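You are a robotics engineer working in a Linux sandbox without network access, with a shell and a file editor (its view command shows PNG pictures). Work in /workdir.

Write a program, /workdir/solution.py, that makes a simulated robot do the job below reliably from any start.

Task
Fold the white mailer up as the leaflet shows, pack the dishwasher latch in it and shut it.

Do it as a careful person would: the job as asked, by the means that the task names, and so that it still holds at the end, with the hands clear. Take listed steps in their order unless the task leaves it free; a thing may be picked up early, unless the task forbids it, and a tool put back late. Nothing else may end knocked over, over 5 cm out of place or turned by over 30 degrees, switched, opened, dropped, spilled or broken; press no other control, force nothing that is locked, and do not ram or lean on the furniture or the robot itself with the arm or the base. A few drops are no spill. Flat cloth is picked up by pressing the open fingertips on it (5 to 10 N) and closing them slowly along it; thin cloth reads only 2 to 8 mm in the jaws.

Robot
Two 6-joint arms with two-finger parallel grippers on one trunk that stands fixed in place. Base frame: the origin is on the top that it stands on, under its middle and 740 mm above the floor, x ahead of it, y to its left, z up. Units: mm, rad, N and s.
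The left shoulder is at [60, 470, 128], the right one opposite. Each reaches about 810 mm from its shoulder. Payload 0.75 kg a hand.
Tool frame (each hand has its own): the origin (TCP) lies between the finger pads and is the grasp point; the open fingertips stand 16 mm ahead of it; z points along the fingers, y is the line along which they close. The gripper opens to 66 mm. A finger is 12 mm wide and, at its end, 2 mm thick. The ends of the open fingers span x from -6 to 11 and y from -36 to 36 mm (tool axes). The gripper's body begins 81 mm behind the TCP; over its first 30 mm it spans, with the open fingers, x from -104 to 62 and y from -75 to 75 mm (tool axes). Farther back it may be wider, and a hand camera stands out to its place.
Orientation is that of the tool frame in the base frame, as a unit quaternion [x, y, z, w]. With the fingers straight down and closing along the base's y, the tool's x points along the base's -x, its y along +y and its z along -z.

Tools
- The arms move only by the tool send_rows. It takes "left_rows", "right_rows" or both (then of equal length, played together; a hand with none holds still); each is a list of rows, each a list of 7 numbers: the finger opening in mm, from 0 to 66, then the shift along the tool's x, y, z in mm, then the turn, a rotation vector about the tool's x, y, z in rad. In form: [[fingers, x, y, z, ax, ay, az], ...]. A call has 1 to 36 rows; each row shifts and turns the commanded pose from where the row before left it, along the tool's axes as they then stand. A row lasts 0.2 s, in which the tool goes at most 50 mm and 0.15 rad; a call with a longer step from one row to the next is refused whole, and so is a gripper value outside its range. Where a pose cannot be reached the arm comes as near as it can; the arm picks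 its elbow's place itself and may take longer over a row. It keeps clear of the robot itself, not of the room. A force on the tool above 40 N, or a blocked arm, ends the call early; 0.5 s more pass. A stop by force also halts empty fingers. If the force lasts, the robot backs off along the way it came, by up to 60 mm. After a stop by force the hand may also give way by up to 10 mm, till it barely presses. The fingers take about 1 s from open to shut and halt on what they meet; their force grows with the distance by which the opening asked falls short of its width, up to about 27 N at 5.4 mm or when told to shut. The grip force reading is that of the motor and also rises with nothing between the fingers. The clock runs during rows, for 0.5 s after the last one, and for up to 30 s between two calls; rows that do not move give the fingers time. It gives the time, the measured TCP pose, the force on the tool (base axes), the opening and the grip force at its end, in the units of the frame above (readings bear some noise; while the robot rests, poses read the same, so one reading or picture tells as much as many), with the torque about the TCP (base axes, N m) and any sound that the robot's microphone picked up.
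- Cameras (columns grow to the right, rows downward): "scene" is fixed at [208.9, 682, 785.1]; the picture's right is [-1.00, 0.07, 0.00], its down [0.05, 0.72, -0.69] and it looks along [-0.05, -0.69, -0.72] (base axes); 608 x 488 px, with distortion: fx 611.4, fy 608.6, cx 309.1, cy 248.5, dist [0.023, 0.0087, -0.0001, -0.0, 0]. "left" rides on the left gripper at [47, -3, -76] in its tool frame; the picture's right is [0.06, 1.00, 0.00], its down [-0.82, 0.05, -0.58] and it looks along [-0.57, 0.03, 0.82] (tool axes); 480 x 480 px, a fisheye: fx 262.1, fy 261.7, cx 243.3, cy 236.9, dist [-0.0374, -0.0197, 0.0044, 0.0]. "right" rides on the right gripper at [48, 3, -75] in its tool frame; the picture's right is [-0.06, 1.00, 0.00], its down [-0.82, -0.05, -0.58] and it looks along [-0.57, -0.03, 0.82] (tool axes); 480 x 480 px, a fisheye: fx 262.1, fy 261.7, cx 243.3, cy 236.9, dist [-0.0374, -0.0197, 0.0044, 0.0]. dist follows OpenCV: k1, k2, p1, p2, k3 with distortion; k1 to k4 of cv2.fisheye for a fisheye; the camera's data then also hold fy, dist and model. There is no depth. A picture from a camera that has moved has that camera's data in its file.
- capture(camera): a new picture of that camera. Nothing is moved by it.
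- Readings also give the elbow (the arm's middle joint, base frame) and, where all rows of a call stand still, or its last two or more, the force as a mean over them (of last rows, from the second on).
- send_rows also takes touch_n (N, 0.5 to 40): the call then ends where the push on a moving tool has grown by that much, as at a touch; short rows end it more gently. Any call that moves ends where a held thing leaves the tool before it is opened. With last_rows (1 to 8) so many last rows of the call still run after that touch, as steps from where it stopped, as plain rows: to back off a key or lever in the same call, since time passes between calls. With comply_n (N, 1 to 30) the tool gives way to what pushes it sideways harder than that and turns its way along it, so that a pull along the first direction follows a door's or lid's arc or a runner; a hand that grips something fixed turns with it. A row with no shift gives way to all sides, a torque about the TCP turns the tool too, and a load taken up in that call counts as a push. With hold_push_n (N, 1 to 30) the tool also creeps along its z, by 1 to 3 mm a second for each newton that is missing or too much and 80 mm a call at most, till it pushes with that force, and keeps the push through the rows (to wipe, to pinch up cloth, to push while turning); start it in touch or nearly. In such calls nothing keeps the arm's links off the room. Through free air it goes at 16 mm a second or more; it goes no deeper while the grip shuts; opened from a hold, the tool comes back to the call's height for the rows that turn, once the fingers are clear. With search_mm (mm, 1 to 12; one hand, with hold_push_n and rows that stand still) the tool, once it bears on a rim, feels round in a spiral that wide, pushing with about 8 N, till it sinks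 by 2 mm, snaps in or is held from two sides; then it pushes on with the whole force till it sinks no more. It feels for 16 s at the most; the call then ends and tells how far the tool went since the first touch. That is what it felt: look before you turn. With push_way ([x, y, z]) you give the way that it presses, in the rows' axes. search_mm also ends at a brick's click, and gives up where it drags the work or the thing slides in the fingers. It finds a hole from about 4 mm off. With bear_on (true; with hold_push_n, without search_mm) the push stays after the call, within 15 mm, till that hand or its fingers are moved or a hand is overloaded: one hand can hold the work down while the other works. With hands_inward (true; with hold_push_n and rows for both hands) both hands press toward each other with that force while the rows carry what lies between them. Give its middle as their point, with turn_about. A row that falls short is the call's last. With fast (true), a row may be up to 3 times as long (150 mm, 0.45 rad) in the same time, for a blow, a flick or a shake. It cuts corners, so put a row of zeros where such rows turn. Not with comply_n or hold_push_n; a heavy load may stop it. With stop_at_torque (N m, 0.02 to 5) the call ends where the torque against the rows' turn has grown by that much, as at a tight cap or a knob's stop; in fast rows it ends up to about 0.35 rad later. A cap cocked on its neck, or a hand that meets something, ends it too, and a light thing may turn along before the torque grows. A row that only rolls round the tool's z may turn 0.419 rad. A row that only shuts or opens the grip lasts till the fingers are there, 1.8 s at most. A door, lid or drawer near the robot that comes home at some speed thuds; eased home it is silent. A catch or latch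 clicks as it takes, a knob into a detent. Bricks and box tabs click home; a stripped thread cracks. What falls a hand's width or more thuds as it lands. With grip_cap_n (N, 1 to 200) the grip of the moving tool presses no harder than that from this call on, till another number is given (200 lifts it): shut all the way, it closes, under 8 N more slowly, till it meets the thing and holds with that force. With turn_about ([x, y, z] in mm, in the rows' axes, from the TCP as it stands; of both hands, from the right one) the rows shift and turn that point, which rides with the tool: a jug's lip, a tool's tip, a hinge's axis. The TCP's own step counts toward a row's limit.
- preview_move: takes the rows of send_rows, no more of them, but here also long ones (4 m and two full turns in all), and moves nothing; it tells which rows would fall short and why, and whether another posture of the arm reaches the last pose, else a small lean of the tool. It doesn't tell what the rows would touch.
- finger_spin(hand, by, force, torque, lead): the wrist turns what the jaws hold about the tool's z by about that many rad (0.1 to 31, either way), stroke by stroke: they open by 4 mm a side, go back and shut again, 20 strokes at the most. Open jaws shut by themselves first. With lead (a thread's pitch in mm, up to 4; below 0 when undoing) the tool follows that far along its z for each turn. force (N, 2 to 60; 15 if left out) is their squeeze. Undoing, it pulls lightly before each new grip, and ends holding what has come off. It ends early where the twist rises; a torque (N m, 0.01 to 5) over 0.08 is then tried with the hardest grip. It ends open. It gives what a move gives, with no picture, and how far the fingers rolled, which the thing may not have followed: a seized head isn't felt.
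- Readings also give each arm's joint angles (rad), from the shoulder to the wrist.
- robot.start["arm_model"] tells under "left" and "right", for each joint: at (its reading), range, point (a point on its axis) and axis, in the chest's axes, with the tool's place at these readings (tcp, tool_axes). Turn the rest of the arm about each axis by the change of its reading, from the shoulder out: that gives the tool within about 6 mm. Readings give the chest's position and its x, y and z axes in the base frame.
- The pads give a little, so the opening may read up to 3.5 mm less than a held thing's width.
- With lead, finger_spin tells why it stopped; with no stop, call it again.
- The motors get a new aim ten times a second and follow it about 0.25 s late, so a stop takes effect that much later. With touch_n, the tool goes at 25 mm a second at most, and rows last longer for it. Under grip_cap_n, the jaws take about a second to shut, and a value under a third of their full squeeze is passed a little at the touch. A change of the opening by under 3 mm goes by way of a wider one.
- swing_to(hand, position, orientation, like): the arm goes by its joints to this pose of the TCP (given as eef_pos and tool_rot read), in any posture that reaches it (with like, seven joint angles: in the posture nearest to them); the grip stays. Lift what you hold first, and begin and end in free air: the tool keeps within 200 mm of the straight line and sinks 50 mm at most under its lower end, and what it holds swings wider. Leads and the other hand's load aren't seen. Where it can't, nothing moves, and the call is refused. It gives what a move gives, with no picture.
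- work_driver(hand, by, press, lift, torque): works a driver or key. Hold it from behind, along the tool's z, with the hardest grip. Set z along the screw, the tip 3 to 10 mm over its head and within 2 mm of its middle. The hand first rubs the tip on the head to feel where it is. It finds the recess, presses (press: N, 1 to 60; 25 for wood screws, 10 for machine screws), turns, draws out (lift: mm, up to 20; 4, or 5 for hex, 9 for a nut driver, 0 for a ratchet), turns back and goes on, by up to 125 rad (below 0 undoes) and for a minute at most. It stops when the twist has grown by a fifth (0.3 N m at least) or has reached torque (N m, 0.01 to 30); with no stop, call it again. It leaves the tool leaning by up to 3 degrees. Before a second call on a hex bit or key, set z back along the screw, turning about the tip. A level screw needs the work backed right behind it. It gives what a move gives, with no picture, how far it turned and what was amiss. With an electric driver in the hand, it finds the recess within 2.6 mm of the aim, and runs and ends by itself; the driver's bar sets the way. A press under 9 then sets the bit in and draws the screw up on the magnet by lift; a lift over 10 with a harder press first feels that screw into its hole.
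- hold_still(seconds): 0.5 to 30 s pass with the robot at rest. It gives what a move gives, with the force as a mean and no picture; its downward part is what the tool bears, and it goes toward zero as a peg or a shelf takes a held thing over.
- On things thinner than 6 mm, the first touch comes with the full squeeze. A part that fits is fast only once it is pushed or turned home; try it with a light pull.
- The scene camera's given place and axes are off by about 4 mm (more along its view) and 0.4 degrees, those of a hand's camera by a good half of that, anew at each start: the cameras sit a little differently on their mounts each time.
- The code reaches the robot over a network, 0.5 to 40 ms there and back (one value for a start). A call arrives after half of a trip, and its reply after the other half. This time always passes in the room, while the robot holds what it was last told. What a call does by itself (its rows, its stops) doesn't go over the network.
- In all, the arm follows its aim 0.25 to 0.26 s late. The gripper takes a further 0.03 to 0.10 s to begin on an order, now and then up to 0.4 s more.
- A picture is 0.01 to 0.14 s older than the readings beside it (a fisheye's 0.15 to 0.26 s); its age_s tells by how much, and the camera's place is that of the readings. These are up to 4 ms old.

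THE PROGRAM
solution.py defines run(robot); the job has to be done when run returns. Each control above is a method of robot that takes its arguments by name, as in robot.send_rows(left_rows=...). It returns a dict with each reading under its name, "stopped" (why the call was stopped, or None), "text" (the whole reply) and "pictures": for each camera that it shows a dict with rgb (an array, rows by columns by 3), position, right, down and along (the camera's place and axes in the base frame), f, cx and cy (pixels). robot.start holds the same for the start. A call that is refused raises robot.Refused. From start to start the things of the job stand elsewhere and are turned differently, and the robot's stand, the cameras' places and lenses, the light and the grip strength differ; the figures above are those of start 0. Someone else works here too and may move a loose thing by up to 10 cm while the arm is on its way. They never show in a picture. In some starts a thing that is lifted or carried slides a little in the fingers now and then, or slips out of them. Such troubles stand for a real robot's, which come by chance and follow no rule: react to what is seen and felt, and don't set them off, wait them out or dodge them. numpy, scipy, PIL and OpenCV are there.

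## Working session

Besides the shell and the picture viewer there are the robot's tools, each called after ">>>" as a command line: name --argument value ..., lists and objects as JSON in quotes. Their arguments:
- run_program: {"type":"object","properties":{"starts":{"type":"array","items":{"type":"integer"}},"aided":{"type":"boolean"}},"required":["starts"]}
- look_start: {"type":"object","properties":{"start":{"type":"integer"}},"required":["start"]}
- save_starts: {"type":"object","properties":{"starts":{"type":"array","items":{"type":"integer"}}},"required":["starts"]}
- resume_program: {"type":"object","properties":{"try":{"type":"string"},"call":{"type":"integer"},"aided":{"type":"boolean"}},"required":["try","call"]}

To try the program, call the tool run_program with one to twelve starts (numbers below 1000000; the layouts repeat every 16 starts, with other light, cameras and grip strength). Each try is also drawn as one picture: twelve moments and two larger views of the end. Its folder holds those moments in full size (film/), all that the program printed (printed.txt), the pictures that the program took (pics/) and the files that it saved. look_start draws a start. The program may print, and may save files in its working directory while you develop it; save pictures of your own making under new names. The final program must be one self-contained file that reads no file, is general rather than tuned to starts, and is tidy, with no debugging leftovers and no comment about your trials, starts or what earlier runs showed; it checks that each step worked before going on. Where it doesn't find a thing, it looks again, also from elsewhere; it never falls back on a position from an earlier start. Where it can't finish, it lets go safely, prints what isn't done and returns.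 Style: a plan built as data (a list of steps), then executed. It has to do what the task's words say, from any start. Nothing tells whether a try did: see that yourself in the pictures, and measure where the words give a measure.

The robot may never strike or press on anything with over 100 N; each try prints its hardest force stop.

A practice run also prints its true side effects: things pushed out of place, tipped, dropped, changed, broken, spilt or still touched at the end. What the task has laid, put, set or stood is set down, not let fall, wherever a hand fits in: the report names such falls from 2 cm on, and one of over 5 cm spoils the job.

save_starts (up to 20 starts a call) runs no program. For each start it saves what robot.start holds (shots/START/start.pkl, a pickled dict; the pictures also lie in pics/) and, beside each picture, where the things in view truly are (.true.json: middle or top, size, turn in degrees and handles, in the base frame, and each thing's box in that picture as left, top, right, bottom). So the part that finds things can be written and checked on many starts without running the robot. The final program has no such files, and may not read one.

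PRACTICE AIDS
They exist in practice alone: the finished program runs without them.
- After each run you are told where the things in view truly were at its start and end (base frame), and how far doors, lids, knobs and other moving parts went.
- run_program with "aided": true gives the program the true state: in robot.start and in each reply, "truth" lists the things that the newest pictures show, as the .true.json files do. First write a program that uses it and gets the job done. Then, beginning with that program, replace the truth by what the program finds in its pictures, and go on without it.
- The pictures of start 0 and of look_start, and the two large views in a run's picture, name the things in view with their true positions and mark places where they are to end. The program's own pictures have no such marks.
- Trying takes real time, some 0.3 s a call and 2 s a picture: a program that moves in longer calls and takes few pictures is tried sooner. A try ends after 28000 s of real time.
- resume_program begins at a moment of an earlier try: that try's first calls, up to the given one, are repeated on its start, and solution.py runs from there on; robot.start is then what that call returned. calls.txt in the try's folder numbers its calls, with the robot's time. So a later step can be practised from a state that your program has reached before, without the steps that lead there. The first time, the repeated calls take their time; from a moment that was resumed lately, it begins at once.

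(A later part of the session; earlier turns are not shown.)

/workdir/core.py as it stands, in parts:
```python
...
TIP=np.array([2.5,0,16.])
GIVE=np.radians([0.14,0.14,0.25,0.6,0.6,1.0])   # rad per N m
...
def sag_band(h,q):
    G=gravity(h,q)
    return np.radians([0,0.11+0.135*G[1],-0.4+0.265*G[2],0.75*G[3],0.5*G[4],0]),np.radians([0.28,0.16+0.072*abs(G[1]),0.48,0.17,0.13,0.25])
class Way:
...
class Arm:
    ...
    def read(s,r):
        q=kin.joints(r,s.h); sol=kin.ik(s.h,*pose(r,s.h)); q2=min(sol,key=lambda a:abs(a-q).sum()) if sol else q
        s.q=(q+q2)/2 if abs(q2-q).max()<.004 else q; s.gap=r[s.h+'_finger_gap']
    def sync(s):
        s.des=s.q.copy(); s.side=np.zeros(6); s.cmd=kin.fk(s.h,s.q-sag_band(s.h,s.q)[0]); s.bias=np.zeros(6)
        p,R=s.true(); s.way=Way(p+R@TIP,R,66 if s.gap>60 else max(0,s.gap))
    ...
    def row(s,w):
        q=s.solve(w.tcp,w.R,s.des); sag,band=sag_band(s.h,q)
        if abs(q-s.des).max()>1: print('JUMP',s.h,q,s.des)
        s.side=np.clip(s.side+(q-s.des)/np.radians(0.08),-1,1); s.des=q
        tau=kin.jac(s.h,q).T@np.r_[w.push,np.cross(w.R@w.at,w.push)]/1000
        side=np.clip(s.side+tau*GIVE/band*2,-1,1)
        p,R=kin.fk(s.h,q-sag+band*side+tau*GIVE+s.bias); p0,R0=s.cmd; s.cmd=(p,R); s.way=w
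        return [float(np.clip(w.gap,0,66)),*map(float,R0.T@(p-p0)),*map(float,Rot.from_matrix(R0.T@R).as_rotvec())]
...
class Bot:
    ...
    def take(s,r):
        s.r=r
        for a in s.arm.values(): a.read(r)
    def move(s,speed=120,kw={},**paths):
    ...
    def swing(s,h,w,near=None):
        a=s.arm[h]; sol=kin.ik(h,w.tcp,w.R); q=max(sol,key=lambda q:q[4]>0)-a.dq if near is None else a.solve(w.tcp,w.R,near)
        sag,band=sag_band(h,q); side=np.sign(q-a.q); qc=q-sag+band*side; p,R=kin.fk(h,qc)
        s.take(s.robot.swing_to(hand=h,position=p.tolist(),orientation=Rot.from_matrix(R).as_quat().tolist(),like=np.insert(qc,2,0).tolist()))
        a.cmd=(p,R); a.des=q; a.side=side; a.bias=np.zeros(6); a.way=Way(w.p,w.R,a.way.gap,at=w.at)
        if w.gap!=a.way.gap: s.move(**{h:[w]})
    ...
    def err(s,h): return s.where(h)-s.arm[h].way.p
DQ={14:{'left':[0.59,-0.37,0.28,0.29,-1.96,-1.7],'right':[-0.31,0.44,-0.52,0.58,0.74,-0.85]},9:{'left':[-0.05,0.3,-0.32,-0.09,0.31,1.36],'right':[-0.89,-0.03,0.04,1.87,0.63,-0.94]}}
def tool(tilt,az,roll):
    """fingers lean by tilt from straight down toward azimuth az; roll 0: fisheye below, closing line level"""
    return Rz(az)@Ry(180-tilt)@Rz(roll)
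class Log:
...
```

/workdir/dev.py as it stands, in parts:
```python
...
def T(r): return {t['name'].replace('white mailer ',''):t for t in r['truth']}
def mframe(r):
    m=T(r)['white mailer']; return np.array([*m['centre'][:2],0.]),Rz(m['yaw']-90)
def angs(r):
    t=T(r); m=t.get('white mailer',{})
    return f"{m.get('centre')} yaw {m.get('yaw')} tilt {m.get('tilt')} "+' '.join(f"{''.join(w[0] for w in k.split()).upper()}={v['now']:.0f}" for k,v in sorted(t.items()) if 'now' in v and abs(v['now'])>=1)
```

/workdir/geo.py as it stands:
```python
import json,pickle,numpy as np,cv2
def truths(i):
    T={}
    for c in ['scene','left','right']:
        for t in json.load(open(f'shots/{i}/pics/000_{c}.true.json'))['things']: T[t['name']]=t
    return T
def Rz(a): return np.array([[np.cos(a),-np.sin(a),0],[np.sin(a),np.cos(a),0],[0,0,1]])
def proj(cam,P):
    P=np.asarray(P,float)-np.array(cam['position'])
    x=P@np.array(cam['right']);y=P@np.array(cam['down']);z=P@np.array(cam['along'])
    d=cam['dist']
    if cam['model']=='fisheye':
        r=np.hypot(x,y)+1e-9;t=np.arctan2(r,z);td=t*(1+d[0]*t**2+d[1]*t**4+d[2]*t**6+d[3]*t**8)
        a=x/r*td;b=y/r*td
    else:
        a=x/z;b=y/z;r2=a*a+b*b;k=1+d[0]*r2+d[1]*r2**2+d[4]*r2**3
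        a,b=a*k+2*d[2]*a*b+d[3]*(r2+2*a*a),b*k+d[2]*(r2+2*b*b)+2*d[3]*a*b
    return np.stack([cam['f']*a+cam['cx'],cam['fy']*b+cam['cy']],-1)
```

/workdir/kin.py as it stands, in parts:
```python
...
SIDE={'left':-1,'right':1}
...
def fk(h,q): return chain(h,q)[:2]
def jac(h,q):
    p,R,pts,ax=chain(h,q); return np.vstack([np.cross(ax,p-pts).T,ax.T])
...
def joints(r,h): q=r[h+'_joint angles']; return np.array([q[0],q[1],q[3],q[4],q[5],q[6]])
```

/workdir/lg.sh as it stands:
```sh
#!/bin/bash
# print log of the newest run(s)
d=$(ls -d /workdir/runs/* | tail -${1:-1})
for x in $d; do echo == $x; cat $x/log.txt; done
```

>>> run_program --starts '[9]' --aided true

```text
start 9: the program ran to its end; ended at 20 s after 24 calls; force stops 0; side effects: mailer is still touched; mailer left inner is still touched; picture: runs/008_start9/film.png
truly, at the start (base frame, mm): white mailer middle [239.0, -42.0, 2.0], turned 101.0 degrees; dishwasher latch middle [283.0, 200.0, 12.0], turned 150.0 degrees; white mailer inside top [235.0, -43.0, 3.0], turned 101.0 degrees; white mailer left front ear middle [340.0, -138.0, 2.0], turned to -0.0 degrees (shut 90.0, open 0.0); white mailer left outer wall middle [262.0, -159.0, 2.0], turned to -0.0 degrees (shut 90.0, open 0.0); white mailer front wall middle [319.0, -26.0, 2.0], turned to 0.0 degrees (shut 90.0, open 0.0); white mailer left wall top middle [268.0, -187.0, 2.0], turned to 0.0 degrees (shut 90.0, open 0.0); white mailer left inner wall middle [273.0, -215.0, 2.0], turned to 0.0 degrees (shut 90.0, open 0.0); white mailer left back ear middle [182.0, -170.0, 2.0], turned to 0.0 degrees (shut 90.0, open 0.0); white mailer right front ear middle [295.0, 86.0, 2.0], turned to -0.0 degrees (shut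 90.0, open 0.0); white mailer back wall middle [158.0, -58.0, 2.0], turned to -0.0 degrees (shut 90.0, open 0.0); white mailer right inner wall middle [204.0, 131.0, 2.0], turned to 0.0 degrees (shut 90.0, open 0.0); white mailer right wall top middle [209.0, 103.0, 2.0], turned to 0.0 degrees (shut 90.0, open 0.0); white mailer right outer wall middle [215.0, 75.0, 2.0], turned to -0.0 degrees (shut 90.0, open 0.0); white mailer left lid wing middle [98.0, -173.0, 2.0], turned to 0.0 degrees (shut 90.0, open 0.0); white mailer lid middle [79.0, -74.0, 2.0], turned to -0.0 degrees (shut 90.0, open 0.0)
truly, at the end (base frame, mm): white mailer middle [231.0, -31.0, 2.0], turned 106.0 degrees; dishwasher latch middle [283.0, 200.0, 12.0], turned 150.0 degrees; white mailer inside top [227.0, -32.0, 3.0], turned 106.0 degrees; white mailer left inner wall middle [281.0, -198.0, 11.0], turned to 11.7 degrees (shut 90.0, open 0.0); white mailer left outer wall middle [265.0, -145.0, 1.0], turned to -0.1 degrees (shut 90.0, open 0.0); white mailer left wall top middle [273.0, -173.0, 2.0], turned to 9.0 degrees (shut 90.0, open 0.0); white mailer left back ear middle [186.0, -164.0, 2.0], turned to 0.1 degrees (shut 90.0, open 0.0); white mailer left front ear middle [341.0, -118.0, 2.0], turned to 0.0 degrees (shut 90.0, open 0.0); white mailer back wall middle [152.0, -54.0, 2.0], turned to 0.1 degrees (shut 90.0, open 0.0); white mailer front wall middle [310.0, -8.0, 2.0], turned to 0.3 degrees (shut 90.0, open 0.0); white mailer left lid wing middle [102.0, -174.0, 2.0], turned to 0.0 degrees (shut 90.0, open 0.0); white mailer lid middle [75.0, -77.0, 2.0], turned to -0.1 degrees (shut 90.0, open 0.0); white mailer right outer wall middle [197.0, 83.0, 2.0], turned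 to 0.6 degrees (shut 90.0, open 0.0); white mailer right back ear middle [121.0, 56.0, 2.0], turned to 0.0 degrees (shut 90.0, open 0.0); white mailer right front ear middle [276.0, 102.0, 2.0], turned to 0.0 degrees (shut 90.0, open 0.0); white mailer right wall top middle [189.0, 111.0, 2.0], turned to -0.1 degrees (shut 90.0, open 0.0)
truly, parts that move: white mailer left front ear turns from 90 (shut) to 0 (open) degrees: -0 at the start, -0 to -0 on the way, 0 at the end; white mailer left outer wall turns from 90 (shut) to 0 (open) degrees: -0 at the start, -0.1 to 0.3 on the way, -0.1 at the end; white mailer front wall turns from 90 (shut) to 0 (open) degrees: 0 at the start, 0 to 0.3 on the way, 0.3 at the end; white mailer left wall top turns from 90 (shut) to 0 (open) degrees: 0 at the start, 0 to 9 on the way, 9 at the end; white mailer left inner wall turns from 90 (shut) to 0 (open) degrees: 0 at the start, 0 to 11.7 on the way, 11.7 at the end; white mailer left back ear turns from 90 (shut) to 0 (open) degrees: 0 at the start, 0 to 0.1 on the way, 0.1 at the end; white mailer right front ear turns from 90 (shut) to 0 (open) degrees: -0 at the start, -0 to -0 on the way, 0 at the end; white mailer back wall turns from 90 (shut) to 0 (open) degrees: -0 at the start, -0 to 0.1 on the way, 0.1 at the end
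```

```bash
cd /workdir; ./lg.sh
```

```text
== /workdir/runs/008_start9
above L [-0.5 -0.4  0.7] R [-2.1  0.6 -0.3] [239.0, -42.0, 2.0] yaw 101.0 tilt 0 
near L [-0.8 -0.6 -0.1] R [-2.1  0.6 -0.3] [239.0, -42.0, 2.0] yaw 101.0 tilt 0 
hold L [0.2 1.7 2.1] R [-2.   0.5 -0.5] [239.0, -42.0, 2.0] yaw 101.0 tilt 0 
20 L [0.2 1.7 2.1] R [-1.6 -0.4 -0.4] [239.0, -42.0, 2.0] yaw 101.0 tilt 0 
10 L [0.2 1.7 2.1] R [-2.1 -0.2 -0.7] [239.0, -42.0, 2.0] yaw 101.0 tilt 0 
5 L [0.2 1.7 2.1] R [-2.3  0.7 -1. ] [239.0, -42.0, 2.0] yaw 101.0 tilt 0 
2 L [0.2 1.7 2.1] R [-2.5  0.9 -1.2] [239.0, -42.0, 2.0] yaw 101.0 tilt 0 
0 L [0.2 1.7 2.1] R [-2.4  0.7  0.4] [239.0, -42.0, 2.0] yaw 101.0 tilt 0 
press L [0.2 1.7 2.1] R [-2.   0.6  0.5] [239.0, -42.0, 2.0] yaw 101.0 tilt 0 
-204 L [0.2 1.7 2.1] R [-1.4 -6.6  0.5] [239.0, -42.0, 2.0] yaw 101.0 tilt 0 
-199 L [0.2 1.7 2.1] R [ 1.9 -7.8  0.2] [239.0, -42.0, 2.0] yaw 101.0 tilt 0 
-194 L [0.1 1.8 1.9] R [ 4.5 -8.6  0.3] [239.0, -42.0, 2.0] yaw 101.0 tilt 0 
-189 L [0.1 1.8 1.9] R [  4.7 -11.3   0.4] [239.0, -42.0, 2.0] yaw 101.0 tilt 0 
-184 L [0.6 1.9 1.8] R [  5.3 -16.2   0.3] [239.0, -42.0, 2.0] yaw 101.0 tilt 0 
(-184, 3) L [0.3 2.5 1.7] R [  6.2 -14.9  -2.3] [238.0, -41.0, 2.0] yaw 102.0 tilt 0 
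(-182, 6) L [0.2 2.7 1.8] R [  6.7 -16.7  -4.9] [238.0, -41.0, 2.0] yaw 102.0 tilt 0 
(-178, 10) L [0.2 3.2 1.6] R [  8.  -19.2  -5.8] [237.0, -40.0, 2.0] yaw 103.0 tilt 0 LIW=2 LWT=2
(-170, 15) L [0.  3.8 1.9] R [ 12.3 -21.5  -3.5] [235.0, -35.0, 2.0] yaw 104.0 tilt 0 LIW=7 LWT=6
(-160, 20) L [-0.1  4.1  1.8] R [ 17.1 -23.6  -1.2] [231.0, -31.0, 2.0] yaw 106.0 tilt 0 LIW=12 LWT=9
```

```bash
cd /workdir
cat > solution.py <<'E'
import os,sys
sys.path.insert(0,'/workdir')
from core import *
def run(robot):
    b=Bot(robot); log=Log()
    for h in SIDE: b.arm[h].dq=np.radians(DQ[9][h])
    c,M=mframe(robot.start); robot.capture(camera='scene')
    def W(p,R,g=0,push=(0,0,0),at=TIP): return Way(c+M@np.array(p,float),M@R,g,M@np.array(push,float),at)
    def st(tag): log(tag,'L',M.T@b.err('left'),'R',M.T@b.err('right'),angs(b.r))
    Rh=tool(40,-70,0); Rs=tool(42,160,90)
    b.swing('right',W([120,-25,40],Rs,0)); b.swing('left',W([-10,45,50],Rh,66)); st('above')
    b.move(left=[W([-10,45,12],Rh,66),W([-10,45,3],Rh,66,push=[0,0,-20])],speed=30); st('hold')
    def arc(a,r,push=0,off=0):
        a=np.radians(a); u=np.array([np.cos(a),0,np.sin(a)]); n=np.array([np.sin(a),0,-np.cos(a)])
        return W(np.array([56.5,-25,1.5])+r*u+off*n,Rs,0,-push*u)
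    b.move(right=[arc(10,55),arc(0,55)],speed=30); st('down')
    b.move(right=[arc(0,51,3)],speed=30); st('edge')
    for a in (5,10,20,30,40,50): b.move(right=[arc(a,51,4)],speed=30); st(a)
    b.move(right=[arc(50,65)],speed=30); st('rel')
    robot.capture(camera='right');robot.capture(camera='scene')
    b.move(right=[arc(25,70),arc(4,60),arc(4,46)],speed=50); st('under')
    a0=4
    for top in (60,90,120,140,155,170):
        for a in range(a0+10,top+9,10):
            b.move(right=[arc(min(a,top),42,0,3)],speed=50)
            if a>top-20: st(min(a,top))
        if top in(120,170): robot.capture(camera='scene')
        a0=int(top*.45)-10
        b.move(right=[arc(a,42,0,3) for a in range(top,a0,-10)],speed=60); st('released')
    for i in range(2): b.take(robot.hold_still(seconds=10)); st('wait')
E
```

```text
(no output)
```

>>> run_program --starts '[9]' --aided true

```text
start 9: the program crashed; ended at 0 s after 1 calls; force stops 0; side effects: none; picture: runs/009_start9/film.png
truly, at the start (base frame, mm): white mailer middle [239.0, -42.0, 2.0], turned 101.0 degrees; dishwasher latch middle [283.0, 200.0, 12.0], turned 150.0 degrees; white mailer inside top [235.0, -43.0, 3.0], turned 101.0 degrees; white mailer left front ear middle [340.0, -138.0, 2.0], turned to -0.0 degrees (shut 90.0, open 0.0); white mailer left outer wall middle [262.0, -159.0, 2.0], turned to -0.0 degrees (shut 90.0, open 0.0); white mailer front wall middle [319.0, -26.0, 2.0], turned to 0.0 degrees (shut 90.0, open 0.0); white mailer left wall top middle [268.0, -187.0, 2.0], turned to 0.0 degrees (shut 90.0, open 0.0); white mailer left inner wall middle [273.0, -215.0, 2.0], turned to 0.0 degrees (shut 90.0, open 0.0); white mailer left back ear middle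 [182.0, -170.0, 2.0], turned to 0.0 degrees (shut 90.0, open 0.0); white mailer right front ear middle [295.0, 86.0, 2.0], turned to -0.0 degrees (shut 90.0, open 0.0); white mailer back wall middle [158.0, -58.0, 2.0], turned to -0.0 degrees (shut 90.0, open 0.0); white mailer right inner wall middle [204.0, 131.0, 2.0], turned to 0.0 degrees (shut 90.0, open 0.0); white mailer right wall top middle [209.0, 103.0, 2.0], turned to 0.0 degrees (shut 90.0, open 0.0); white mailer right outer wall middle [215.0, 75.0, 2.0], turned to -0.0 degrees (shut 90.0, open 0.0); white mailer left lid wing middle [98.0, -173.0, 2.0], turned to 0.0 degrees (shut 90.0, open 0.0); white mailer lid middle [79.0, -74.0, 2.0], turned to -0.0 degrees (shut 90.0, open 0.0)
truly, at the end (base frame, mm): white mailer middle [239.0, -42.0, 2.0], turned 101.0 degrees; dishwasher latch middle [283.0, 200.0, 12.0], turned 150.0 degrees; white mailer inside top [235.0, -43.0, 3.0], turned 101.0 degrees; white mailer left front ear middle [340.0, -138.0, 2.0], turned to -0.0 degrees (shut 90.0, open 0.0); white mailer left outer wall middle [262.0, -159.0, 2.0], turned to -0.0 degrees (shut 90.0, open 0.0); white mailer front wall middle [319.0, -26.0, 2.0], turned to 0.0 degrees (shut 90.0, open 0.0); white mailer left wall top middle [268.0, -187.0, 2.0], turned to 0.0 degrees (shut 90.0, open 0.0); white mailer left inner wall middle [273.0, -215.0, 2.0], turned to 0.0 degrees (shut 90.0, open 0.0); white mailer left back ear middle [182.0, -170.0, 2.0], turned to 0.0 degrees (shut 90.0, open 0.0); white mailer right front ear middle [295.0, 86.0, 2.0], turned to -0.0 degrees (shut 90.0, open 0.0); white mailer back wall middle [158.0, -58.0, 2.0], turned to -0.0 degrees (shut 90.0, open 0.0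); white mailer right inner wall middle [204.0, 131.0, 2.0], turned to 0.0 degrees (shut 90.0, open 0.0); white mailer right wall top middle [209.0, 103.0, 2.0], turned to 0.0 degrees (shut 90.0, open 0.0); white mailer right outer wall middle [215.0, 75.0, 2.0], turned to -0.0 degrees (shut 90.0, open 0.0); white mailer left lid wing middle [98.0, -173.0, 2.0], turned to 0.0 degrees (shut 90.0, open 0.0); white mailer lid middle [79.0, -74.0, 2.0], turned to -0.0 degrees (shut 90.0, open 0.0)
truly, parts that move: white mailer left front ear turns from 90 (shut) to 0 (open) degrees: -0 at the start, -0 to -0 on the way, -0 at the end; white mailer left outer wall turns from 90 (shut) to 0 (open) degrees: -0 at the start, -0 to -0 on the way, -0 at the end; white mailer front wall turns from 90 (shut) to 0 (open) degrees: 0 at the start, 0 to 0 on the way, 0 at the end; white mailer left wall top turns from 90 (shut) to 0 (open) degrees: 0 at the start, 0 to 0 on the way, 0 at the end; white mailer left inner wall turns from 90 (shut) to 0 (open) degrees: 0 at the start, 0 to 0 on the way, 0 at the end; white mailer left back ear turns from 90 (shut) to 0 (open) degrees: 0 at the start, 0 to 0 on the way, 0 at the end; white mailer right front ear turns from 90 (shut) to 0 (open) degrees: -0 at the start, -0 to -0 on the way, -0 at the end; white mailer back wall turns from 90 (shut) to 0 (open) degrees: -0 at the start, -0 to -0 on the way, -0 at the end
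Traceback (most recent call last):
  File "solution.py", line 11, in run
    b.swing('right',W([120,-25,40],Rs,0)); b.swing('left',W([-10,45,50],Rh,66)); st('above')
    ~~~~~~~^^^^^^^^^^^^^^^^^^^^^^^^^^^^^^
  File "/workdir/core.py", line 66, in swing
    a=s.arm[h]; sol=kin.ik(h,w.tcp,w.R); q=max(sol,key=lambda q:q[4]>0)-a.dq if near is None else a.solve(w.tcp,w.R,near)
                                           ~~~^^^^^^^^^^^^^^^^^^^^^^^^^
ValueError: max() iterable argument is empty
```

```bash
cd /workdir; ./lg.sh
```

```text
== /workdir/runs/009_start9
```

```bash
cd /workdir; cat > dry.py <<'E'
"""dry.py START : runs solution.py against a fake robot (kinematics only)"""
import sys,json,pickle,runpy,os,numpy as np,kin,core
from scipy.spatial.transform import Rotation as Rot
from geo import truths
class Fake:
    class Refused(Exception): pass
    def __init__(s,i):
        s.start=pickle.load(open(f'/workdir/shots/{i}/start.pkl','rb')); s.start['truth']=list(truths(i).values()); s.r=dict(s.start); s.n=0; s.t=0
        s.q={h:kin.joints(s.r,h) for h in kin.SIDE}; s.cmd={h:kin.fk(h,s.q[h]-core.sag_band(h,s.q[h])[0]) for h in kin.SIDE}
    def set(s,h,near=None):
        sol=kin.ik(h,*s.cmd[h])
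        if not sol: print('cmd out of reach',h,s.cmd[h][0]); return
        q=min(sol,key=lambda a:abs(a-(s.q[h] if near is None else near)).sum()); q=q+core.sag_band(h,q)[0]; s.q[h]=q; p,R=kin.fk(h,q)
        s.r[h+'_eef_pos']=p.tolist(); s.r[h+'_tool_rot']=Rot.from_matrix(R).as_quat().tolist(); s.r[h+'_joint angles']=np.insert(q,2,0).tolist()
    def send_rows(s,**kw):
        s.n+=1
        for h in kin.SIDE:
            for r in kw.get(h+'_rows',[]):
                assert np.linalg.norm(r[1:4])<=50 and np.linalg.norm(r[4:])<=.15,r
                p,R=s.cmd[h]; s.cmd[h]=(p+R@r[1:4],R@Rot.from_rotvec(r[4:]).as_matrix()); s.set(h); s.r[h+'_finger_gap']=r[0]
        return dict(s.r)
    def swing_to(s,hand,position,orientation,like=None):
        s.n+=1; s.cmd[hand]=(np.array(position),Rot.from_quat(orientation).as_matrix()); s.set(hand,np.delete(like,2) if like else None); return dict(s.r)
    def capture(s,camera): return dict(s.r)
    def hold_still(s,seconds): return dict(s.r)
f=Fake(int(sys.argv[1])); run=runpy.run_path('/workdir/solution.py')['run']; os.chdir('/workdir/tmp'); run(f); print('dry ok',f.n,'calls')
E
sed -i 's/tool(42,160,90)/tool(42,135,90)/; s/-25,40\]/-40,40]/; s/56.5,-25,1.5/56.5,-40,1.5/' solution.py; python3 dry.py 9
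```

```text
dry ok 75 calls
```

>>> run_program --starts '[9]' --aided true

```text
start 9: the program ran to its end; ended at 95 s after 82 calls; force stops 0; side effects: mailer is still touched; picture: runs/010_start9/film.png
truly, at the start (base frame, mm): white mailer middle [239.0, -42.0, 2.0], turned 101.0 degrees; dishwasher latch middle [283.0, 200.0, 12.0], turned 150.0 degrees; white mailer inside top [235.0, -43.0, 3.0], turned 101.0 degrees; white mailer left front ear middle [340.0, -138.0, 2.0], turned to -0.0 degrees (shut 90.0, open 0.0); white mailer left outer wall middle [262.0, -159.0, 2.0], turned to -0.0 degrees (shut 90.0, open 0.0); white mailer front wall middle [319.0, -26.0, 2.0], turned to 0.0 degrees (shut 90.0, open 0.0); white mailer left wall top middle [268.0, -187.0, 2.0], turned to 0.0 degrees (shut 90.0, open 0.0); white mailer left inner wall middle [273.0, -215.0, 2.0], turned to 0.0 degrees (shut 90.0, open 0.0); white mailer left back ear middle [182.0, -170.0, 2.0], turned to 0.0 degrees (shut 90.0, open 0.0); white mailer right front ear middle [295.0, 86.0, 2.0], turned to -0.0 degrees (shut 90.0, open 0.0); white mailer back wall middle [158.0, -58.0, 2.0], turned to -0.0 degrees (shut 90.0, open 0.0); white mailer right inner wall middle [204.0, 131.0, 2.0], turned to 0.0 degrees (shut 90.0, open 0.0); white mailer right wall top middle [209.0, 103.0, 2.0], turned to 0.0 degrees (shut 90.0, open 0.0); white mailer right outer wall middle [215.0, 75.0, 2.0], turned to -0.0 degrees (shut 90.0, open 0.0); white mailer left lid wing middle [98.0, -173.0, 2.0], turned to 0.0 degrees (shut 90.0, open 0.0); white mailer lid middle [79.0, -74.0, 2.0], turned to -0.0 degrees (shut 90.0, open 0.0)
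truly, at the end (base frame, mm): white mailer middle [239.0, -42.0, 2.0], turned 101.0 degrees; dishwasher latch middle [283.0, 200.0, 12.0], turned 150.0 degrees; white mailer inside top [235.0, -43.0, 3.0], turned 101.0 degrees; white mailer right outer wall middle [215.0, 74.0, 2.0], turned to 0.1 degrees (shut 90.0, open 0.0); white mailer front wall middle [319.0, -26.0, 2.0], turned to 0.0 degrees (shut 90.0, open 0.0); white mailer left front ear middle [341.0, -139.0, 2.0], turned to -0.0 degrees (shut 90.0, open 0.0); white mailer right back ear middle [137.0, 54.0, 2.0], turned to 0.0 degrees (shut 90.0, open 0.0); white mailer back wall middle [158.0, -59.0, 2.0], turned to 0.0 degrees (shut 90.0, open 0.0); white mailer right wall top middle [209.0, 103.0, 2.0], turned to -0.0 degrees (shut 90.0, open 0.0); white mailer right front ear middle [295.0, 86.0, 2.0], turned to 0.0 degrees (shut 90.0, open 0.0); white mailer right inner wall middle [204.0, 130.0, 2.0], turned to -0.0 degrees (shut 90.0, open 0.0); white mailer left outer wall middle [262.0, -159.0, 2.0], turned to 0.0 degrees (shut 90.0, open 0.0); white mailer left wall top middle [268.0, -187.0, 2.0], turned to -0.0 degrees (shut 90.0, open 0.0); white mailer right lid wing middle [58.0, 24.0, 2.0], turned to 0.0 degrees (shut 90.0, open 0.0); white mailer lid middle [79.0, -75.0, 2.0], turned to -0.0 degrees (shut 90.0, open 0.0); white mailer left inner wall middle [274.0, -215.0, 2.0], turned to -0.0 degrees (shut 90.0, open 0.0)
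truly, parts that move: white mailer left front ear turns from 90 (shut) to 0 (open) degrees: -0 at the start, -0 to -0 on the way, -0 at the end; white mailer left outer wall turns from 90 (shut) to 0 (open) degrees: -0 at the start, -0 to -0 on the way, 0 at the end; white mailer front wall turns from 90 (shut) to 0 (open) degrees: 0 at the start, 0 to 0 on the way, 0 at the end; white mailer left wall top turns from 90 (shut) to 0 (open) degrees: 0 at the start, 0 to 0 on the way, -0 at the end; white mailer left inner wall turns from 90 (shut) to 0 (open) degrees: 0 at the start, 0 to 0 on the way, -0 at the end; white mailer left back ear turns from 90 (shut) to 0 (open) degrees: 0 at the start, 0 to 0 on the way, 0 at the end; white mailer right front ear turns from 90 (shut) to 0 (open) degrees: -0 at the start, -0 to -0 on the way, 0 at the end; white mailer back wall turns from 90 (shut) to 0 (open) degrees: -0 at the start, -0 to -0 on the way, 0 at the end
```

```bash
cd /workdir; ./lg.sh
```

```text
== /workdir/runs/010_start9
above L [ 0.2  0.4 -0.2] R [ 3.   1.5 -0.3] [239.0, -42.0, 2.0] yaw 101.0 tilt 0 
hold L [-0.9  3.1  2.4] R [ 3.1  1.5 -0.4] [239.0, -42.0, 2.0] yaw 101.0 tilt 0 
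down L [-1.   3.1  2.7] R [-1.1 -0.4  1.7] [239.0, -42.0, 2.0] yaw 101.0 tilt 0 
edge L [-0.8  3.   2.6] R [ 0.6 -1.2  2. ] [239.0, -42.0, 2.0] yaw 101.0 tilt 0 
5 L [-0.8  3.   2.6] R [-4.7  1.2 -2.5] [239.0, -42.0, 2.0] yaw 101.0 tilt 0 
10 L [-0.8  3.   2.6] R [-5.5  0.3 -3.3] [239.0, -42.0, 2.0] yaw 101.0 tilt 0 
20 L [-0.7  2.9  2.6] R [-4.9 -0.6 -5.2] [239.0, -42.0, 2.0] yaw 101.0 tilt 0 
30 L [-0.7  2.9  2.6] R [-5.3 -1.5 -6.5] [239.0, -42.0, 2.0] yaw 101.0 tilt 0 
40 L [-0.7  2.9  2.6] R [-3.7 -1.8 -6.4] [239.0, -42.0, 2.0] yaw 101.0 tilt 0 
50 L [-0.7  2.9  2.6] R [-4.  -2.5 -7.8] [239.0, -42.0, 2.0] yaw 101.0 tilt 0 
rel L [-0.7  2.9  2.6] R [-0.6 -0.7 -1.7] [239.0, -42.0, 2.0] yaw 101.0 tilt 0 
under L [-0.7  2.9  2.6] R [-0.3 -0.3 -1. ] [239.0, -42.0, 2.0] yaw 101.0 tilt 0 
44 L [-0.7  2.9  2.6] R [-0.7 -0.  -1.3] [239.0, -42.0, 2.0] yaw 101.0 tilt 0 
54 L [-0.7  2.9  2.6] R [-0.3  1.1 -0.3] [239.0, -42.0, 2.0] yaw 101.0 tilt 0 
60 L [-0.7  2.9  2.6] R [ 0.1  0.2 -0.7] [239.0, -42.0, 2.0] yaw 101.0 tilt 0 
released L [-0.7  2.9  2.6] R [-0.8  0.6  0. ] [239.0, -42.0, 2.0] yaw 101.0 tilt 0 
77 L [-1.2  2.9  2.8] R [ 0.2 -0.4 -0.5] [239.0, -42.0, 2.0] yaw 101.0 tilt 0 
87 L [-1.2  2.9  2.8] R [-0.  -0.2 -0.4] [239.0, -42.0, 2.0] yaw 101.0 tilt 0 
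90 L [-1.2  2.9  2.8] R [ 0.  -0.4 -0.4] [239.0, -42.0, 2.0] yaw 101.0 tilt 0 
released L [-1.2  2.9  2.8] R [ 0.3 -1.  -0.5] [239.0, -42.0, 2.0] yaw 101.0 tilt 0 
110 L [-1.2  2.9  2.8] R [-0.4 -0.7 -1. ] [239.0, -42.0, 2.0] yaw 101.0 tilt 0 
120 L [-1.2  2.9  2.8] R [-0.  -0.2 -0.7] [239.0, -42.0, 2.0] yaw 101.0 tilt 0 
released L [-1.2  2.9  2.8] R [-0.1 -0.2 -0.3] [239.0, -42.0, 2.0] yaw 101.0 tilt 0 
124 L [-1.1  2.7  2.7] R [ 0.4 -0.3 -0.7] [239.0, -42.0, 2.0] yaw 101.0 tilt 0 
134 L [-1.1  2.7  2.7] R [ 0.4 -0.5 -0.2] [239.0, -42.0, 2.0] yaw 101.0 tilt 0 
140 L [-1.1  2.7  2.7] R [-0.3 -0.5 -0.3] [239.0, -42.0, 2.0] yaw 101.0 tilt 0 
released L [-1.1  2.7  2.7] R [-0.8 -0.7 -0.1] [239.0, -42.0, 2.0] yaw 101.0 tilt 0 
143 L [-1.1  2.9  2.2] R [-1.6 -0.1 -0.3] [239.0, -42.0, 2.0] yaw 101.0 tilt 0 
153 L [-1.1  2.9  2.2] R [-1.  -0.7 -0.7] [239.0, -42.0, 2.0] yaw 101.0 tilt 0 
155 L [-1.1  2.9  2.2] R [-0.4 -0.7 -0.2] [239.0, -42.0, 2.0] yaw 101.0 tilt 0 
released L [-1.1  2.9  2.2] R [-0.7 -1.1  0.2] [239.0, -42.0, 2.0] yaw 101.0 tilt 0 
159 L [-1.1  2.8  2.2] R [-0.8 -0.7 -0.2] [239.0, -42.0, 2.0] yaw 101.0 tilt 0 
169 L [-1.1  2.8  2.2] R [-1.4 -1.4 -1. ] [239.0, -42.0, 2.0] yaw 101.0 tilt 0 
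released L [-1.1  2.8  2.2] R [-0.4 -1.   0.2] [239.0, -42.0, 2.0] yaw 101.0 tilt 0 
wait L [-1.1  2.8  2.2] R [ 1.2 -1.1  0.6] [239.0, -42.0, 2.0] yaw 101.0 tilt 0 
wait L [-1.1  2.8  2.2] R [ 1.7 -1.   0.3] [239.0, -42.0, 2.0] yaw 101.0 tilt 0 
```

```bash
cd /workdir; python3 - <<'E'
s=open('core.py').read()
a=s.index("        s.side=np.clip(s.side+(q-s.des)"); b=s.index("p0,R0=s.cmd")
s=s[:a]+"""        tau=kin.jac(s.h,q).T@np.r_[w.push,np.cross(w.R@w.at,w.push)]/1000; u=tau*GIVE
        s.side=np.clip(s.side+(q+u-s.des-s.u)/np.radians(0.08),-1,1); s.des=q; s.u=u
        p,R=kin.fk(s.h,q-sag+band*s.side+u+s.bias); """+s[b:]
s=s.replace("s.des=s.q.copy(); ","s.des=s.q.copy(); s.u=np.zeros(6); ").replace("a.des=q; ","a.des=q; a.u=np.zeros(6); ")
s+='''
def low(R,gap):
    """the lower fingertip"""
    return TIP+[0,-np.sign(R[2,1])*(gap/2+1),0]
'''
open('core.py','w').write(s)
s=open('solution.py').read()
s=s.replace("Rs,0,-push*u)","Rs,14,-push*u+[0,0,-dn],low(Rs,14))").replace("off=0):","off=0,dn=0):").replace("tool(42,135,90)","tool(45,140,90)")
s=s.replace("[arc(10,55),arc(0,55)]","[arc(10,58),arc(-1,58,dn=2)]").replace("[arc(0,51,3)]","[arc(-1,53,dn=1),arc(-1,53,4,dn=1)]").replace("arc(a,51,4)","arc(a,53,4)").replace("Rs,0))","Rs,14))")
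s=s.replace("    b.move(right=[arc(25,70)","    if T(b.r)['front wall']['now']<8: return\n    b.move(right=[arc(25,70)")
open('solution.py','w').write(s)
E
python3 dry.py 9
```

```text
dry ok 13 calls
```

>>> run_program --starts '[9]' --aided true

```text
start 9: the program ran to its end; ended at 18 s after 16 calls; force stops 0; side effects: mailer is still touched; picture: runs/011_start9/film.png
truly, at the start (base frame, mm): white mailer middle [239.0, -42.0, 2.0], turned 101.0 degrees; dishwasher latch middle [283.0, 200.0, 12.0], turned 150.0 degrees; white mailer inside top [235.0, -43.0, 3.0], turned 101.0 degrees; white mailer left front ear middle [340.0, -138.0, 2.0], turned to -0.0 degrees (shut 90.0, open 0.0); white mailer left outer wall middle [262.0, -159.0, 2.0], turned to -0.0 degrees (shut 90.0, open 0.0); white mailer front wall middle [319.0, -26.0, 2.0], turned to 0.0 degrees (shut 90.0, open 0.0); white mailer left wall top middle [268.0, -187.0, 2.0], turned to 0.0 degrees (shut 90.0, open 0.0); white mailer left inner wall middle [273.0, -215.0, 2.0], turned to 0.0 degrees (shut 90.0, open 0.0); white mailer left back ear middle [182.0, -170.0, 2.0], turned to 0.0 degrees (shut 90.0, open 0.0); white mailer right front ear middle [295.0, 86.0, 2.0], turned to -0.0 degrees (shut 90.0, open 0.0); white mailer back wall middle [158.0, -58.0, 2.0], turned to -0.0 degrees (shut 90.0, open 0.0); white mailer right inner wall middle [204.0, 131.0, 2.0], turned to 0.0 degrees (shut 90.0, open 0.0); white mailer right wall top middle [209.0, 103.0, 2.0], turned to 0.0 degrees (shut 90.0, open 0.0); white mailer right outer wall middle [215.0, 75.0, 2.0], turned to -0.0 degrees (shut 90.0, open 0.0); white mailer left lid wing middle [98.0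, -173.0, 2.0], turned to 0.0 degrees (shut 90.0, open 0.0); white mailer lid middle [79.0, -74.0, 2.0], turned to -0.0 degrees (shut 90.0, open 0.0)
truly, at the end (base frame, mm): white mailer middle [238.0, -42.0, 2.0], turned 101.0 degrees; dishwasher latch middle [283.0, 200.0, 12.0], turned 150.0 degrees; white mailer inside top [235.0, -43.0, 3.0], turned 101.0 degrees; white mailer right outer wall middle [215.0, 75.0, 2.0], turned to 0.0 degrees (shut 90.0, open 0.0); white mailer front wall middle [319.0, -26.0, 2.0], turned to 0.0 degrees (shut 90.0, open 0.0); white mailer right back ear middle [137.0, 54.0, 2.0], turned to 0.0 degrees (shut 90.0, open 0.0); white mailer back wall middle [158.0, -58.0, 2.0], turned to 0.0 degrees (shut 90.0, open 0.0); white mailer right wall top middle [210.0, 103.0, 2.0], turned to -0.0 degrees (shut 90.0, open 0.0); white mailer left front ear middle [340.0, -139.0, 2.0], turned to -0.0 degrees (shut 90.0, open 0.0); white mailer right front ear middle [295.0, 86.0, 2.0], turned to 0.0 degrees (shut 90.0, open 0.0); white mailer right inner wall middle [204.0, 131.0, 2.0], turned to -0.0 degrees (shut 90.0, open 0.0); white mailer left outer wall middle [262.0, -159.0, 2.0], turned to 0.0 degrees (shut 90.0, open 0.0); white mailer right lid wing middle [58.0, 24.0, 2.0], turned to 0.0 degrees (shut 90.0, open 0.0); white mailer lid middle [79.0, -74.0, 2.0], turned to -0.0 degrees (shut 90.0, open 0.0); white mailer left wall top middle [267.0, -187.0, 2.0], turned to -0.0 degrees (shut 90.0, open 0.0); white mailer left inner wall middle [273.0, -215.0, 2.0], turned to -0.0 degrees (shut 90.0, open 0.0)
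truly, parts that move: white mailer left front ear turns from 90 (shut) to 0 (open) degrees: -0 at the start, -0 to -0 on the way, -0 at the end; white mailer left outer wall turns from 90 (shut) to 0 (open) degrees: -0 at the start, -0 to -0 on the way, 0 at the end; white mailer front wall turns from 90 (shut) to 0 (open) degrees: 0 at the start, 0 to 0 on the way, 0 at the end; white mailer left wall top turns from 90 (shut) to 0 (open) degrees: 0 at the start, 0 to 0 on the way, -0 at the end; white mailer left inner wall turns from 90 (shut) to 0 (open) degrees: 0 at the start, 0 to 0 on the way, -0 at the end; white mailer left back ear turns from 90 (shut) to 0 (open) degrees: 0 at the start, 0 to 0 on the way, 0 at the end; white mailer right front ear turns from 90 (shut) to 0 (open) degrees: -0 at the start, -0 to -0 on the way, 0 at the end; white mailer back wall turns from 90 (shut) to 0 (open) degrees: -0 at the start, -0 to -0 on the way, 0 at the end
```

```bash
cd /workdir; ./lg.sh
```

```text
== /workdir/runs/011_start9
above L [ 0.2 -0.   0.1] R [ 1.   0.2 -0.4] [239.0, -42.0, 2.0] yaw 101.0 tilt 0 
hold L [-0.8  3.2  2.6] R [ 1.7 -0.3 -0.1] [239.0, -42.0, 2.0] yaw 101.0 tilt 0 
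down L [-0.3  3.2  2.4] R [-2.2 -1.4 -0.3] [239.0, -42.0, 2.0] yaw 101.0 tilt 0 
edge L [-0.3  3.2  2.4] R [ 1.8 -2.4  0.2] [239.0, -42.0, 2.0] yaw 101.0 tilt 0 
5 L [-0.3  3.1  2.4] R [-3.4  0.2 -0.7] [238.0, -42.0, 2.0] yaw 101.0 tilt 0 
10 L [-0.3  3.1  2.4] R [-3.9  0.5 -1.1] [238.0, -42.0, 2.0] yaw 101.0 tilt 0 
20 L [-0.3  3.1  2.4] R [-3.5  0.  -2.6] [238.0, -42.0, 2.0] yaw 101.0 tilt 0 
30 L [-0.3  3.1  2.4] R [-3.3 -0.7 -2.7] [238.0, -42.0, 2.0] yaw 101.0 tilt 0 
40 L [-0.3  3.1  2.4] R [-3.5 -0.3 -4. ] [238.0, -42.0, 2.0] yaw 101.0 tilt 0 
50 L [-0.3  3.1  2.4] R [-2.4 -0.4 -4.2] [238.0, -42.0, 2.0] yaw 101.0 tilt 0 
rel L [-0.3  3.1  2.4] R [0.  0.5 0. ] [238.0, -42.0, 2.0] yaw 101.0 tilt 0 
```

```bash
cd /workdir; python3 - <<'E'
s=open('solution.py').read()
a=s.index("    b.move(right=[arc(10,58)"); b=s.index("    robot.capture(camera='right')")
s=s[:a]+"""    for N in (7,10,13,16,20):
        b.move(right=[arc(15,64),arc(5,58),arc(-1,56,dn=2)],speed=40); st('down')
        b.move(right=[arc(-1,53,dn=1),arc(-1,53,N,dn=0)],speed=30); st(('edge',N))
        if N==7: robot.capture(camera='right')
        for a in (2,5,10,20,30,40,50):
            b.move(right=[arc(a,53,N)],speed=30); st(a)
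            if a>=10 and T(b.r)['front wall']['now']<1: break
        b.move(right=[arc(a,65)],speed=30); st('rel')
        if T(b.r)['front wall']['now']>8: break
"""+s[b:]
open('solution.py','w').write(s)
E
python3 dry.py 9
```

```text
dry ok 34 calls
```

>>> run_program --starts '[9]' --aided true

```text
start 9: the program ran to its end; ended at 42 s after 38 calls; force stops 0; side effects: mailer is still touched; picture: runs/012_start9/film.png
truly, at the start (base frame, mm): white mailer middle [239.0, -42.0, 2.0], turned 101.0 degrees; dishwasher latch middle [283.0, 200.0, 12.0], turned 150.0 degrees; white mailer inside top [235.0, -43.0, 3.0], turned 101.0 degrees; white mailer left front ear middle [340.0, -138.0, 2.0], turned to -0.0 degrees (shut 90.0, open 0.0); white mailer left outer wall middle [262.0, -159.0, 2.0], turned to -0.0 degrees (shut 90.0, open 0.0); white mailer front wall middle [319.0, -26.0, 2.0], turned to 0.0 degrees (shut 90.0, open 0.0); white mailer left wall top middle [268.0, -187.0, 2.0], turned to 0.0 degrees (shut 90.0, open 0.0); white mailer left inner wall middle [273.0, -215.0, 2.0], turned to 0.0 degrees (shut 90.0, open 0.0); white mailer left back ear middle [182.0, -170.0, 2.0], turned to 0.0 degrees (shut 90.0, open 0.0); white mailer right front ear middle [295.0, 86.0, 2.0], turned to -0.0 degrees (shut 90.0, open 0.0); white mailer back wall middle [158.0, -58.0, 2.0], turned to -0.0 degrees (shut 90.0, open 0.0); white mailer right inner wall middle [204.0, 131.0, 2.0], turned to 0.0 degrees (shut 90.0, open 0.0); white mailer right wall top middle [209.0, 103.0, 2.0], turned to 0.0 degrees (shut 90.0, open 0.0); white mailer right outer wall middle [215.0, 75.0, 2.0], turned to -0.0 degrees (shut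 90.0, open 0.0); white mailer left lid wing middle [98.0, -173.0, 2.0], turned to 0.0 degrees (shut 90.0, open 0.0); white mailer lid middle [79.0, -74.0, 2.0], turned to -0.0 degrees (shut 90.0, open 0.0)
truly, at the end (base frame, mm): white mailer middle [233.0, -45.0, 2.0], turned 99.0 degrees; dishwasher latch middle [283.0, 200.0, 12.0], turned 150.0 degrees; white mailer inside top [229.0, -46.0, 3.0], turned 99.0 degrees; white mailer right outer wall middle [215.0, 73.0, 2.0], turned to 0.0 degrees (shut 90.0, open 0.0); white mailer front wall middle [313.0, -33.0, 2.0], turned to 0.0 degrees (shut 90.0, open 0.0); white mailer right back ear middle [135.0, 56.0, 2.0], turned to 0.0 degrees (shut 90.0, open 0.0); white mailer back wall middle [151.0, -58.0, 2.0], turned to 0.0 degrees (shut 90.0, open 0.0); white mailer right wall top middle [210.0, 101.0, 2.0], turned to -0.0 degrees (shut 90.0, open 0.0); white mailer left front ear middle [330.0, -146.0, 2.0], turned to -0.0 degrees (shut 90.0, open 0.0); white mailer right front ear middle [295.0, 80.0, 2.0], turned to 0.0 degrees (shut 90.0, open 0.0); white mailer right inner wall middle [206.0, 129.0, 2.0], turned to -0.0 degrees (shut 90.0, open 0.0); white mailer right lid wing middle [55.0, 29.0, 2.0], turned to 0.0 degrees (shut 90.0, open 0.0); white mailer lid middle [72.0, -70.0, 2.0], turned to -0.0 degrees (shut 90.0, open 0.0); white mailer left outer wall middle [251.0, -163.0, 2.0], turned to 0.5 degrees (shut 90.0, open 0.0); white mailer left wall top middle [255.0, -191.0, 2.0], turned to -0.0 degrees (shut 90.0, open 0.0); white mailer left back ear middle [170.0, -171.0, 2.0], turned to 0.0 degrees (shut 90.0, open 0.0)
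truly, parts that move: white mailer left front ear turns from 90 (shut) to 0 (open) degrees: -0 at the start, -0 to -0 on the way, -0 at the end; white mailer left outer wall turns from 90 (shut) to 0 (open) degrees: -0 at the start, -0 to 0.5 on the way, 0.5 at the end; white mailer front wall turns from 90 (shut) to 0 (open) degrees: 0 at the start, 0 to 0 on the way, 0 at the end; white mailer left wall top turns from 90 (shut) to 0 (open) degrees: 0 at the start, 0 to 0 on the way, -0 at the end; white mailer left inner wall turns from 90 (shut) to 0 (open) degrees: 0 at the start, 0 to 0 on the way, -0 at the end; white mailer left back ear turns from 90 (shut) to 0 (open) degrees: 0 at the start, 0 to 0 on the way, 0 at the end; white mailer right front ear turns from 90 (shut) to 0 (open) degrees: -0 at the start, -0 to -0 on the way, 0 at the end; white mailer back wall turns from 90 (shut) to 0 (open) degrees: -0 at the start, -0 to -0 on the way, 0 at the end
```

```bash
cd /workdir; ./lg.sh
```

```text
== /workdir/runs/012_start9
above L [-0.2 -0.3  0.2] R [ 1.   0.2 -0.4] [239.0, -42.0, 2.0] yaw 101.0 tilt 0 
hold L [-1.2  2.9  2.6] R [ 1.7 -0.3 -0.1] [239.0, -42.0, 2.0] yaw 101.0 tilt 0 
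down L [-1.4  3.   2.7] R [-0.  -1.1 -0.2] [239.0, -42.0, 2.0] yaw 101.0 tilt 0 
('edge', 7) L [-2.   2.5  2.6] R [ 0.6 -3.9  0.7] [238.0, -43.0, 2.0] yaw 101.0 tilt 0 
2 L [-2.4  2.3  2.7] R [ 0.1 -4.3 -0.6] [238.0, -43.0, 2.0] yaw 101.0 tilt 0 
5 L [-2.4  2.3  2.7] R [-5.9  0.3 -2. ] [238.0, -43.0, 2.0] yaw 101.0 tilt 0 
10 L [-2.4  2.3  2.7] R [-7.3  0.7 -3.2] [238.0, -43.0, 2.0] yaw 101.0 tilt 0 
rel L [-2.4  2.3  2.7] R [ 0.1 -0.7 -0.4] [238.0, -43.0, 2.0] yaw 101.0 tilt 0 
down L [-2.4  2.3  2.7] R [ 1.2 -1.2 -0. ] [238.0, -43.0, 2.0] yaw 101.0 tilt 0 
('edge', 10) L [-2.4  2.3  2.7] R [-0.1 -3.1 -0.1] [237.0, -43.0, 2.0] yaw 101.0 tilt 0 
2 L [-2.7  2.1  2.7] R [-1.1 -4.   0.2] [237.0, -43.0, 2.0] yaw 101.0 tilt 0 
5 L [-2.7  2.1  2.7] R [-10.1   0.9  -2. ] [237.0, -43.0, 2.0] yaw 101.0 tilt 0 
10 L [-2.7  2.1  2.7] R [-10.8   0.2  -3.2] [237.0, -43.0, 2.0] yaw 101.0 tilt 0 
rel L [-2.7  2.1  2.7] R [-0.2 -1.  -0.2] [237.0, -43.0, 2.0] yaw 101.0 tilt 0 
down L [-2.8  2.1  2.7] R [ 1.1 -1.5 -0. ] [237.0, -43.0, 2.0] yaw 101.0 tilt 0 
('edge', 13) L [-2.7  2.1  2.7] R [-0.7 -3.8  0.1] [237.0, -43.0, 2.0] yaw 101.0 tilt 0 
2 L [-2.9  2.1  2.3] R [-1.7 -5.5 -0.6] [236.0, -44.0, 2.0] yaw 100.0 tilt 0 
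5 L [-2.9  2.1  2.3] R [-13.7   1.4  -1.9] [236.0, -44.0, 2.0] yaw 100.0 tilt 0 
10 L [-2.9  2.1  2.3] R [-13.9   0.7  -5.3] [236.0, -44.0, 2.0] yaw 100.0 tilt 0 
rel L [-2.9  2.1  2.3] R [-0.4 -0.7 -1.5] [236.0, -44.0, 2.0] yaw 100.0 tilt 0 
down L [-2.9  2.1  2.3] R [ 0.8 -0.4 -0.1] [236.0, -44.0, 2.0] yaw 100.0 tilt 0 
('edge', 16) L [-2.9  2.1  2.3] R [-2.5 -3.7  0.5] [236.0, -44.0, 2.0] yaw 100.0 tilt 0 
2 L [-3.7  1.4  2.7] R [-3.7 -5.2 -1. ] [235.0, -44.0, 2.0] yaw 100.0 tilt 0 
5 L [-3.7  1.5  2.7] R [-15.1   0.9  -2.6] [235.0, -44.0, 2.0] yaw 100.0 tilt 0 
10 L [-3.7  1.5  2.7] R [-16.9  -1.3  -6.5] [235.0, -44.0, 2.0] yaw 100.0 tilt 0 
rel L [-3.7  1.5  2.7] R [ 0.2 -0.3 -0.3] [235.0, -44.0, 2.0] yaw 100.0 tilt 0 
down L [-3.7  1.5  2.6] R [ 0.4 -1.3 -0.4] [235.0, -44.0, 2.0] yaw 100.0 tilt 0 
('edge', 20) L [-4.6  1.5  2.6] R [-5.4 -4.1  0.2] [233.0, -45.0, 1.0] yaw 99.0 tilt 0 
2 L [-4.7  1.4  2.6] R [-6.7 -6.4 -2.7] [233.0, -45.0, 2.0] yaw 99.0 tilt 0 
5 L [-4.7  1.4  2.6] R [-6.9 -6.7 -3.4] [233.0, -45.0, 2.0] yaw 99.0 tilt 0 
10 L [-4.7  1.4  2.6] R [-21.    1.8  -6. ] [233.0, -45.0, 2.0] yaw 99.0 tilt 0 
rel L [-4.9  1.5  2.6] R [-0.1  1.2  0.1] [233.0, -45.0, 2.0] yaw 99.0 tilt 0 
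```

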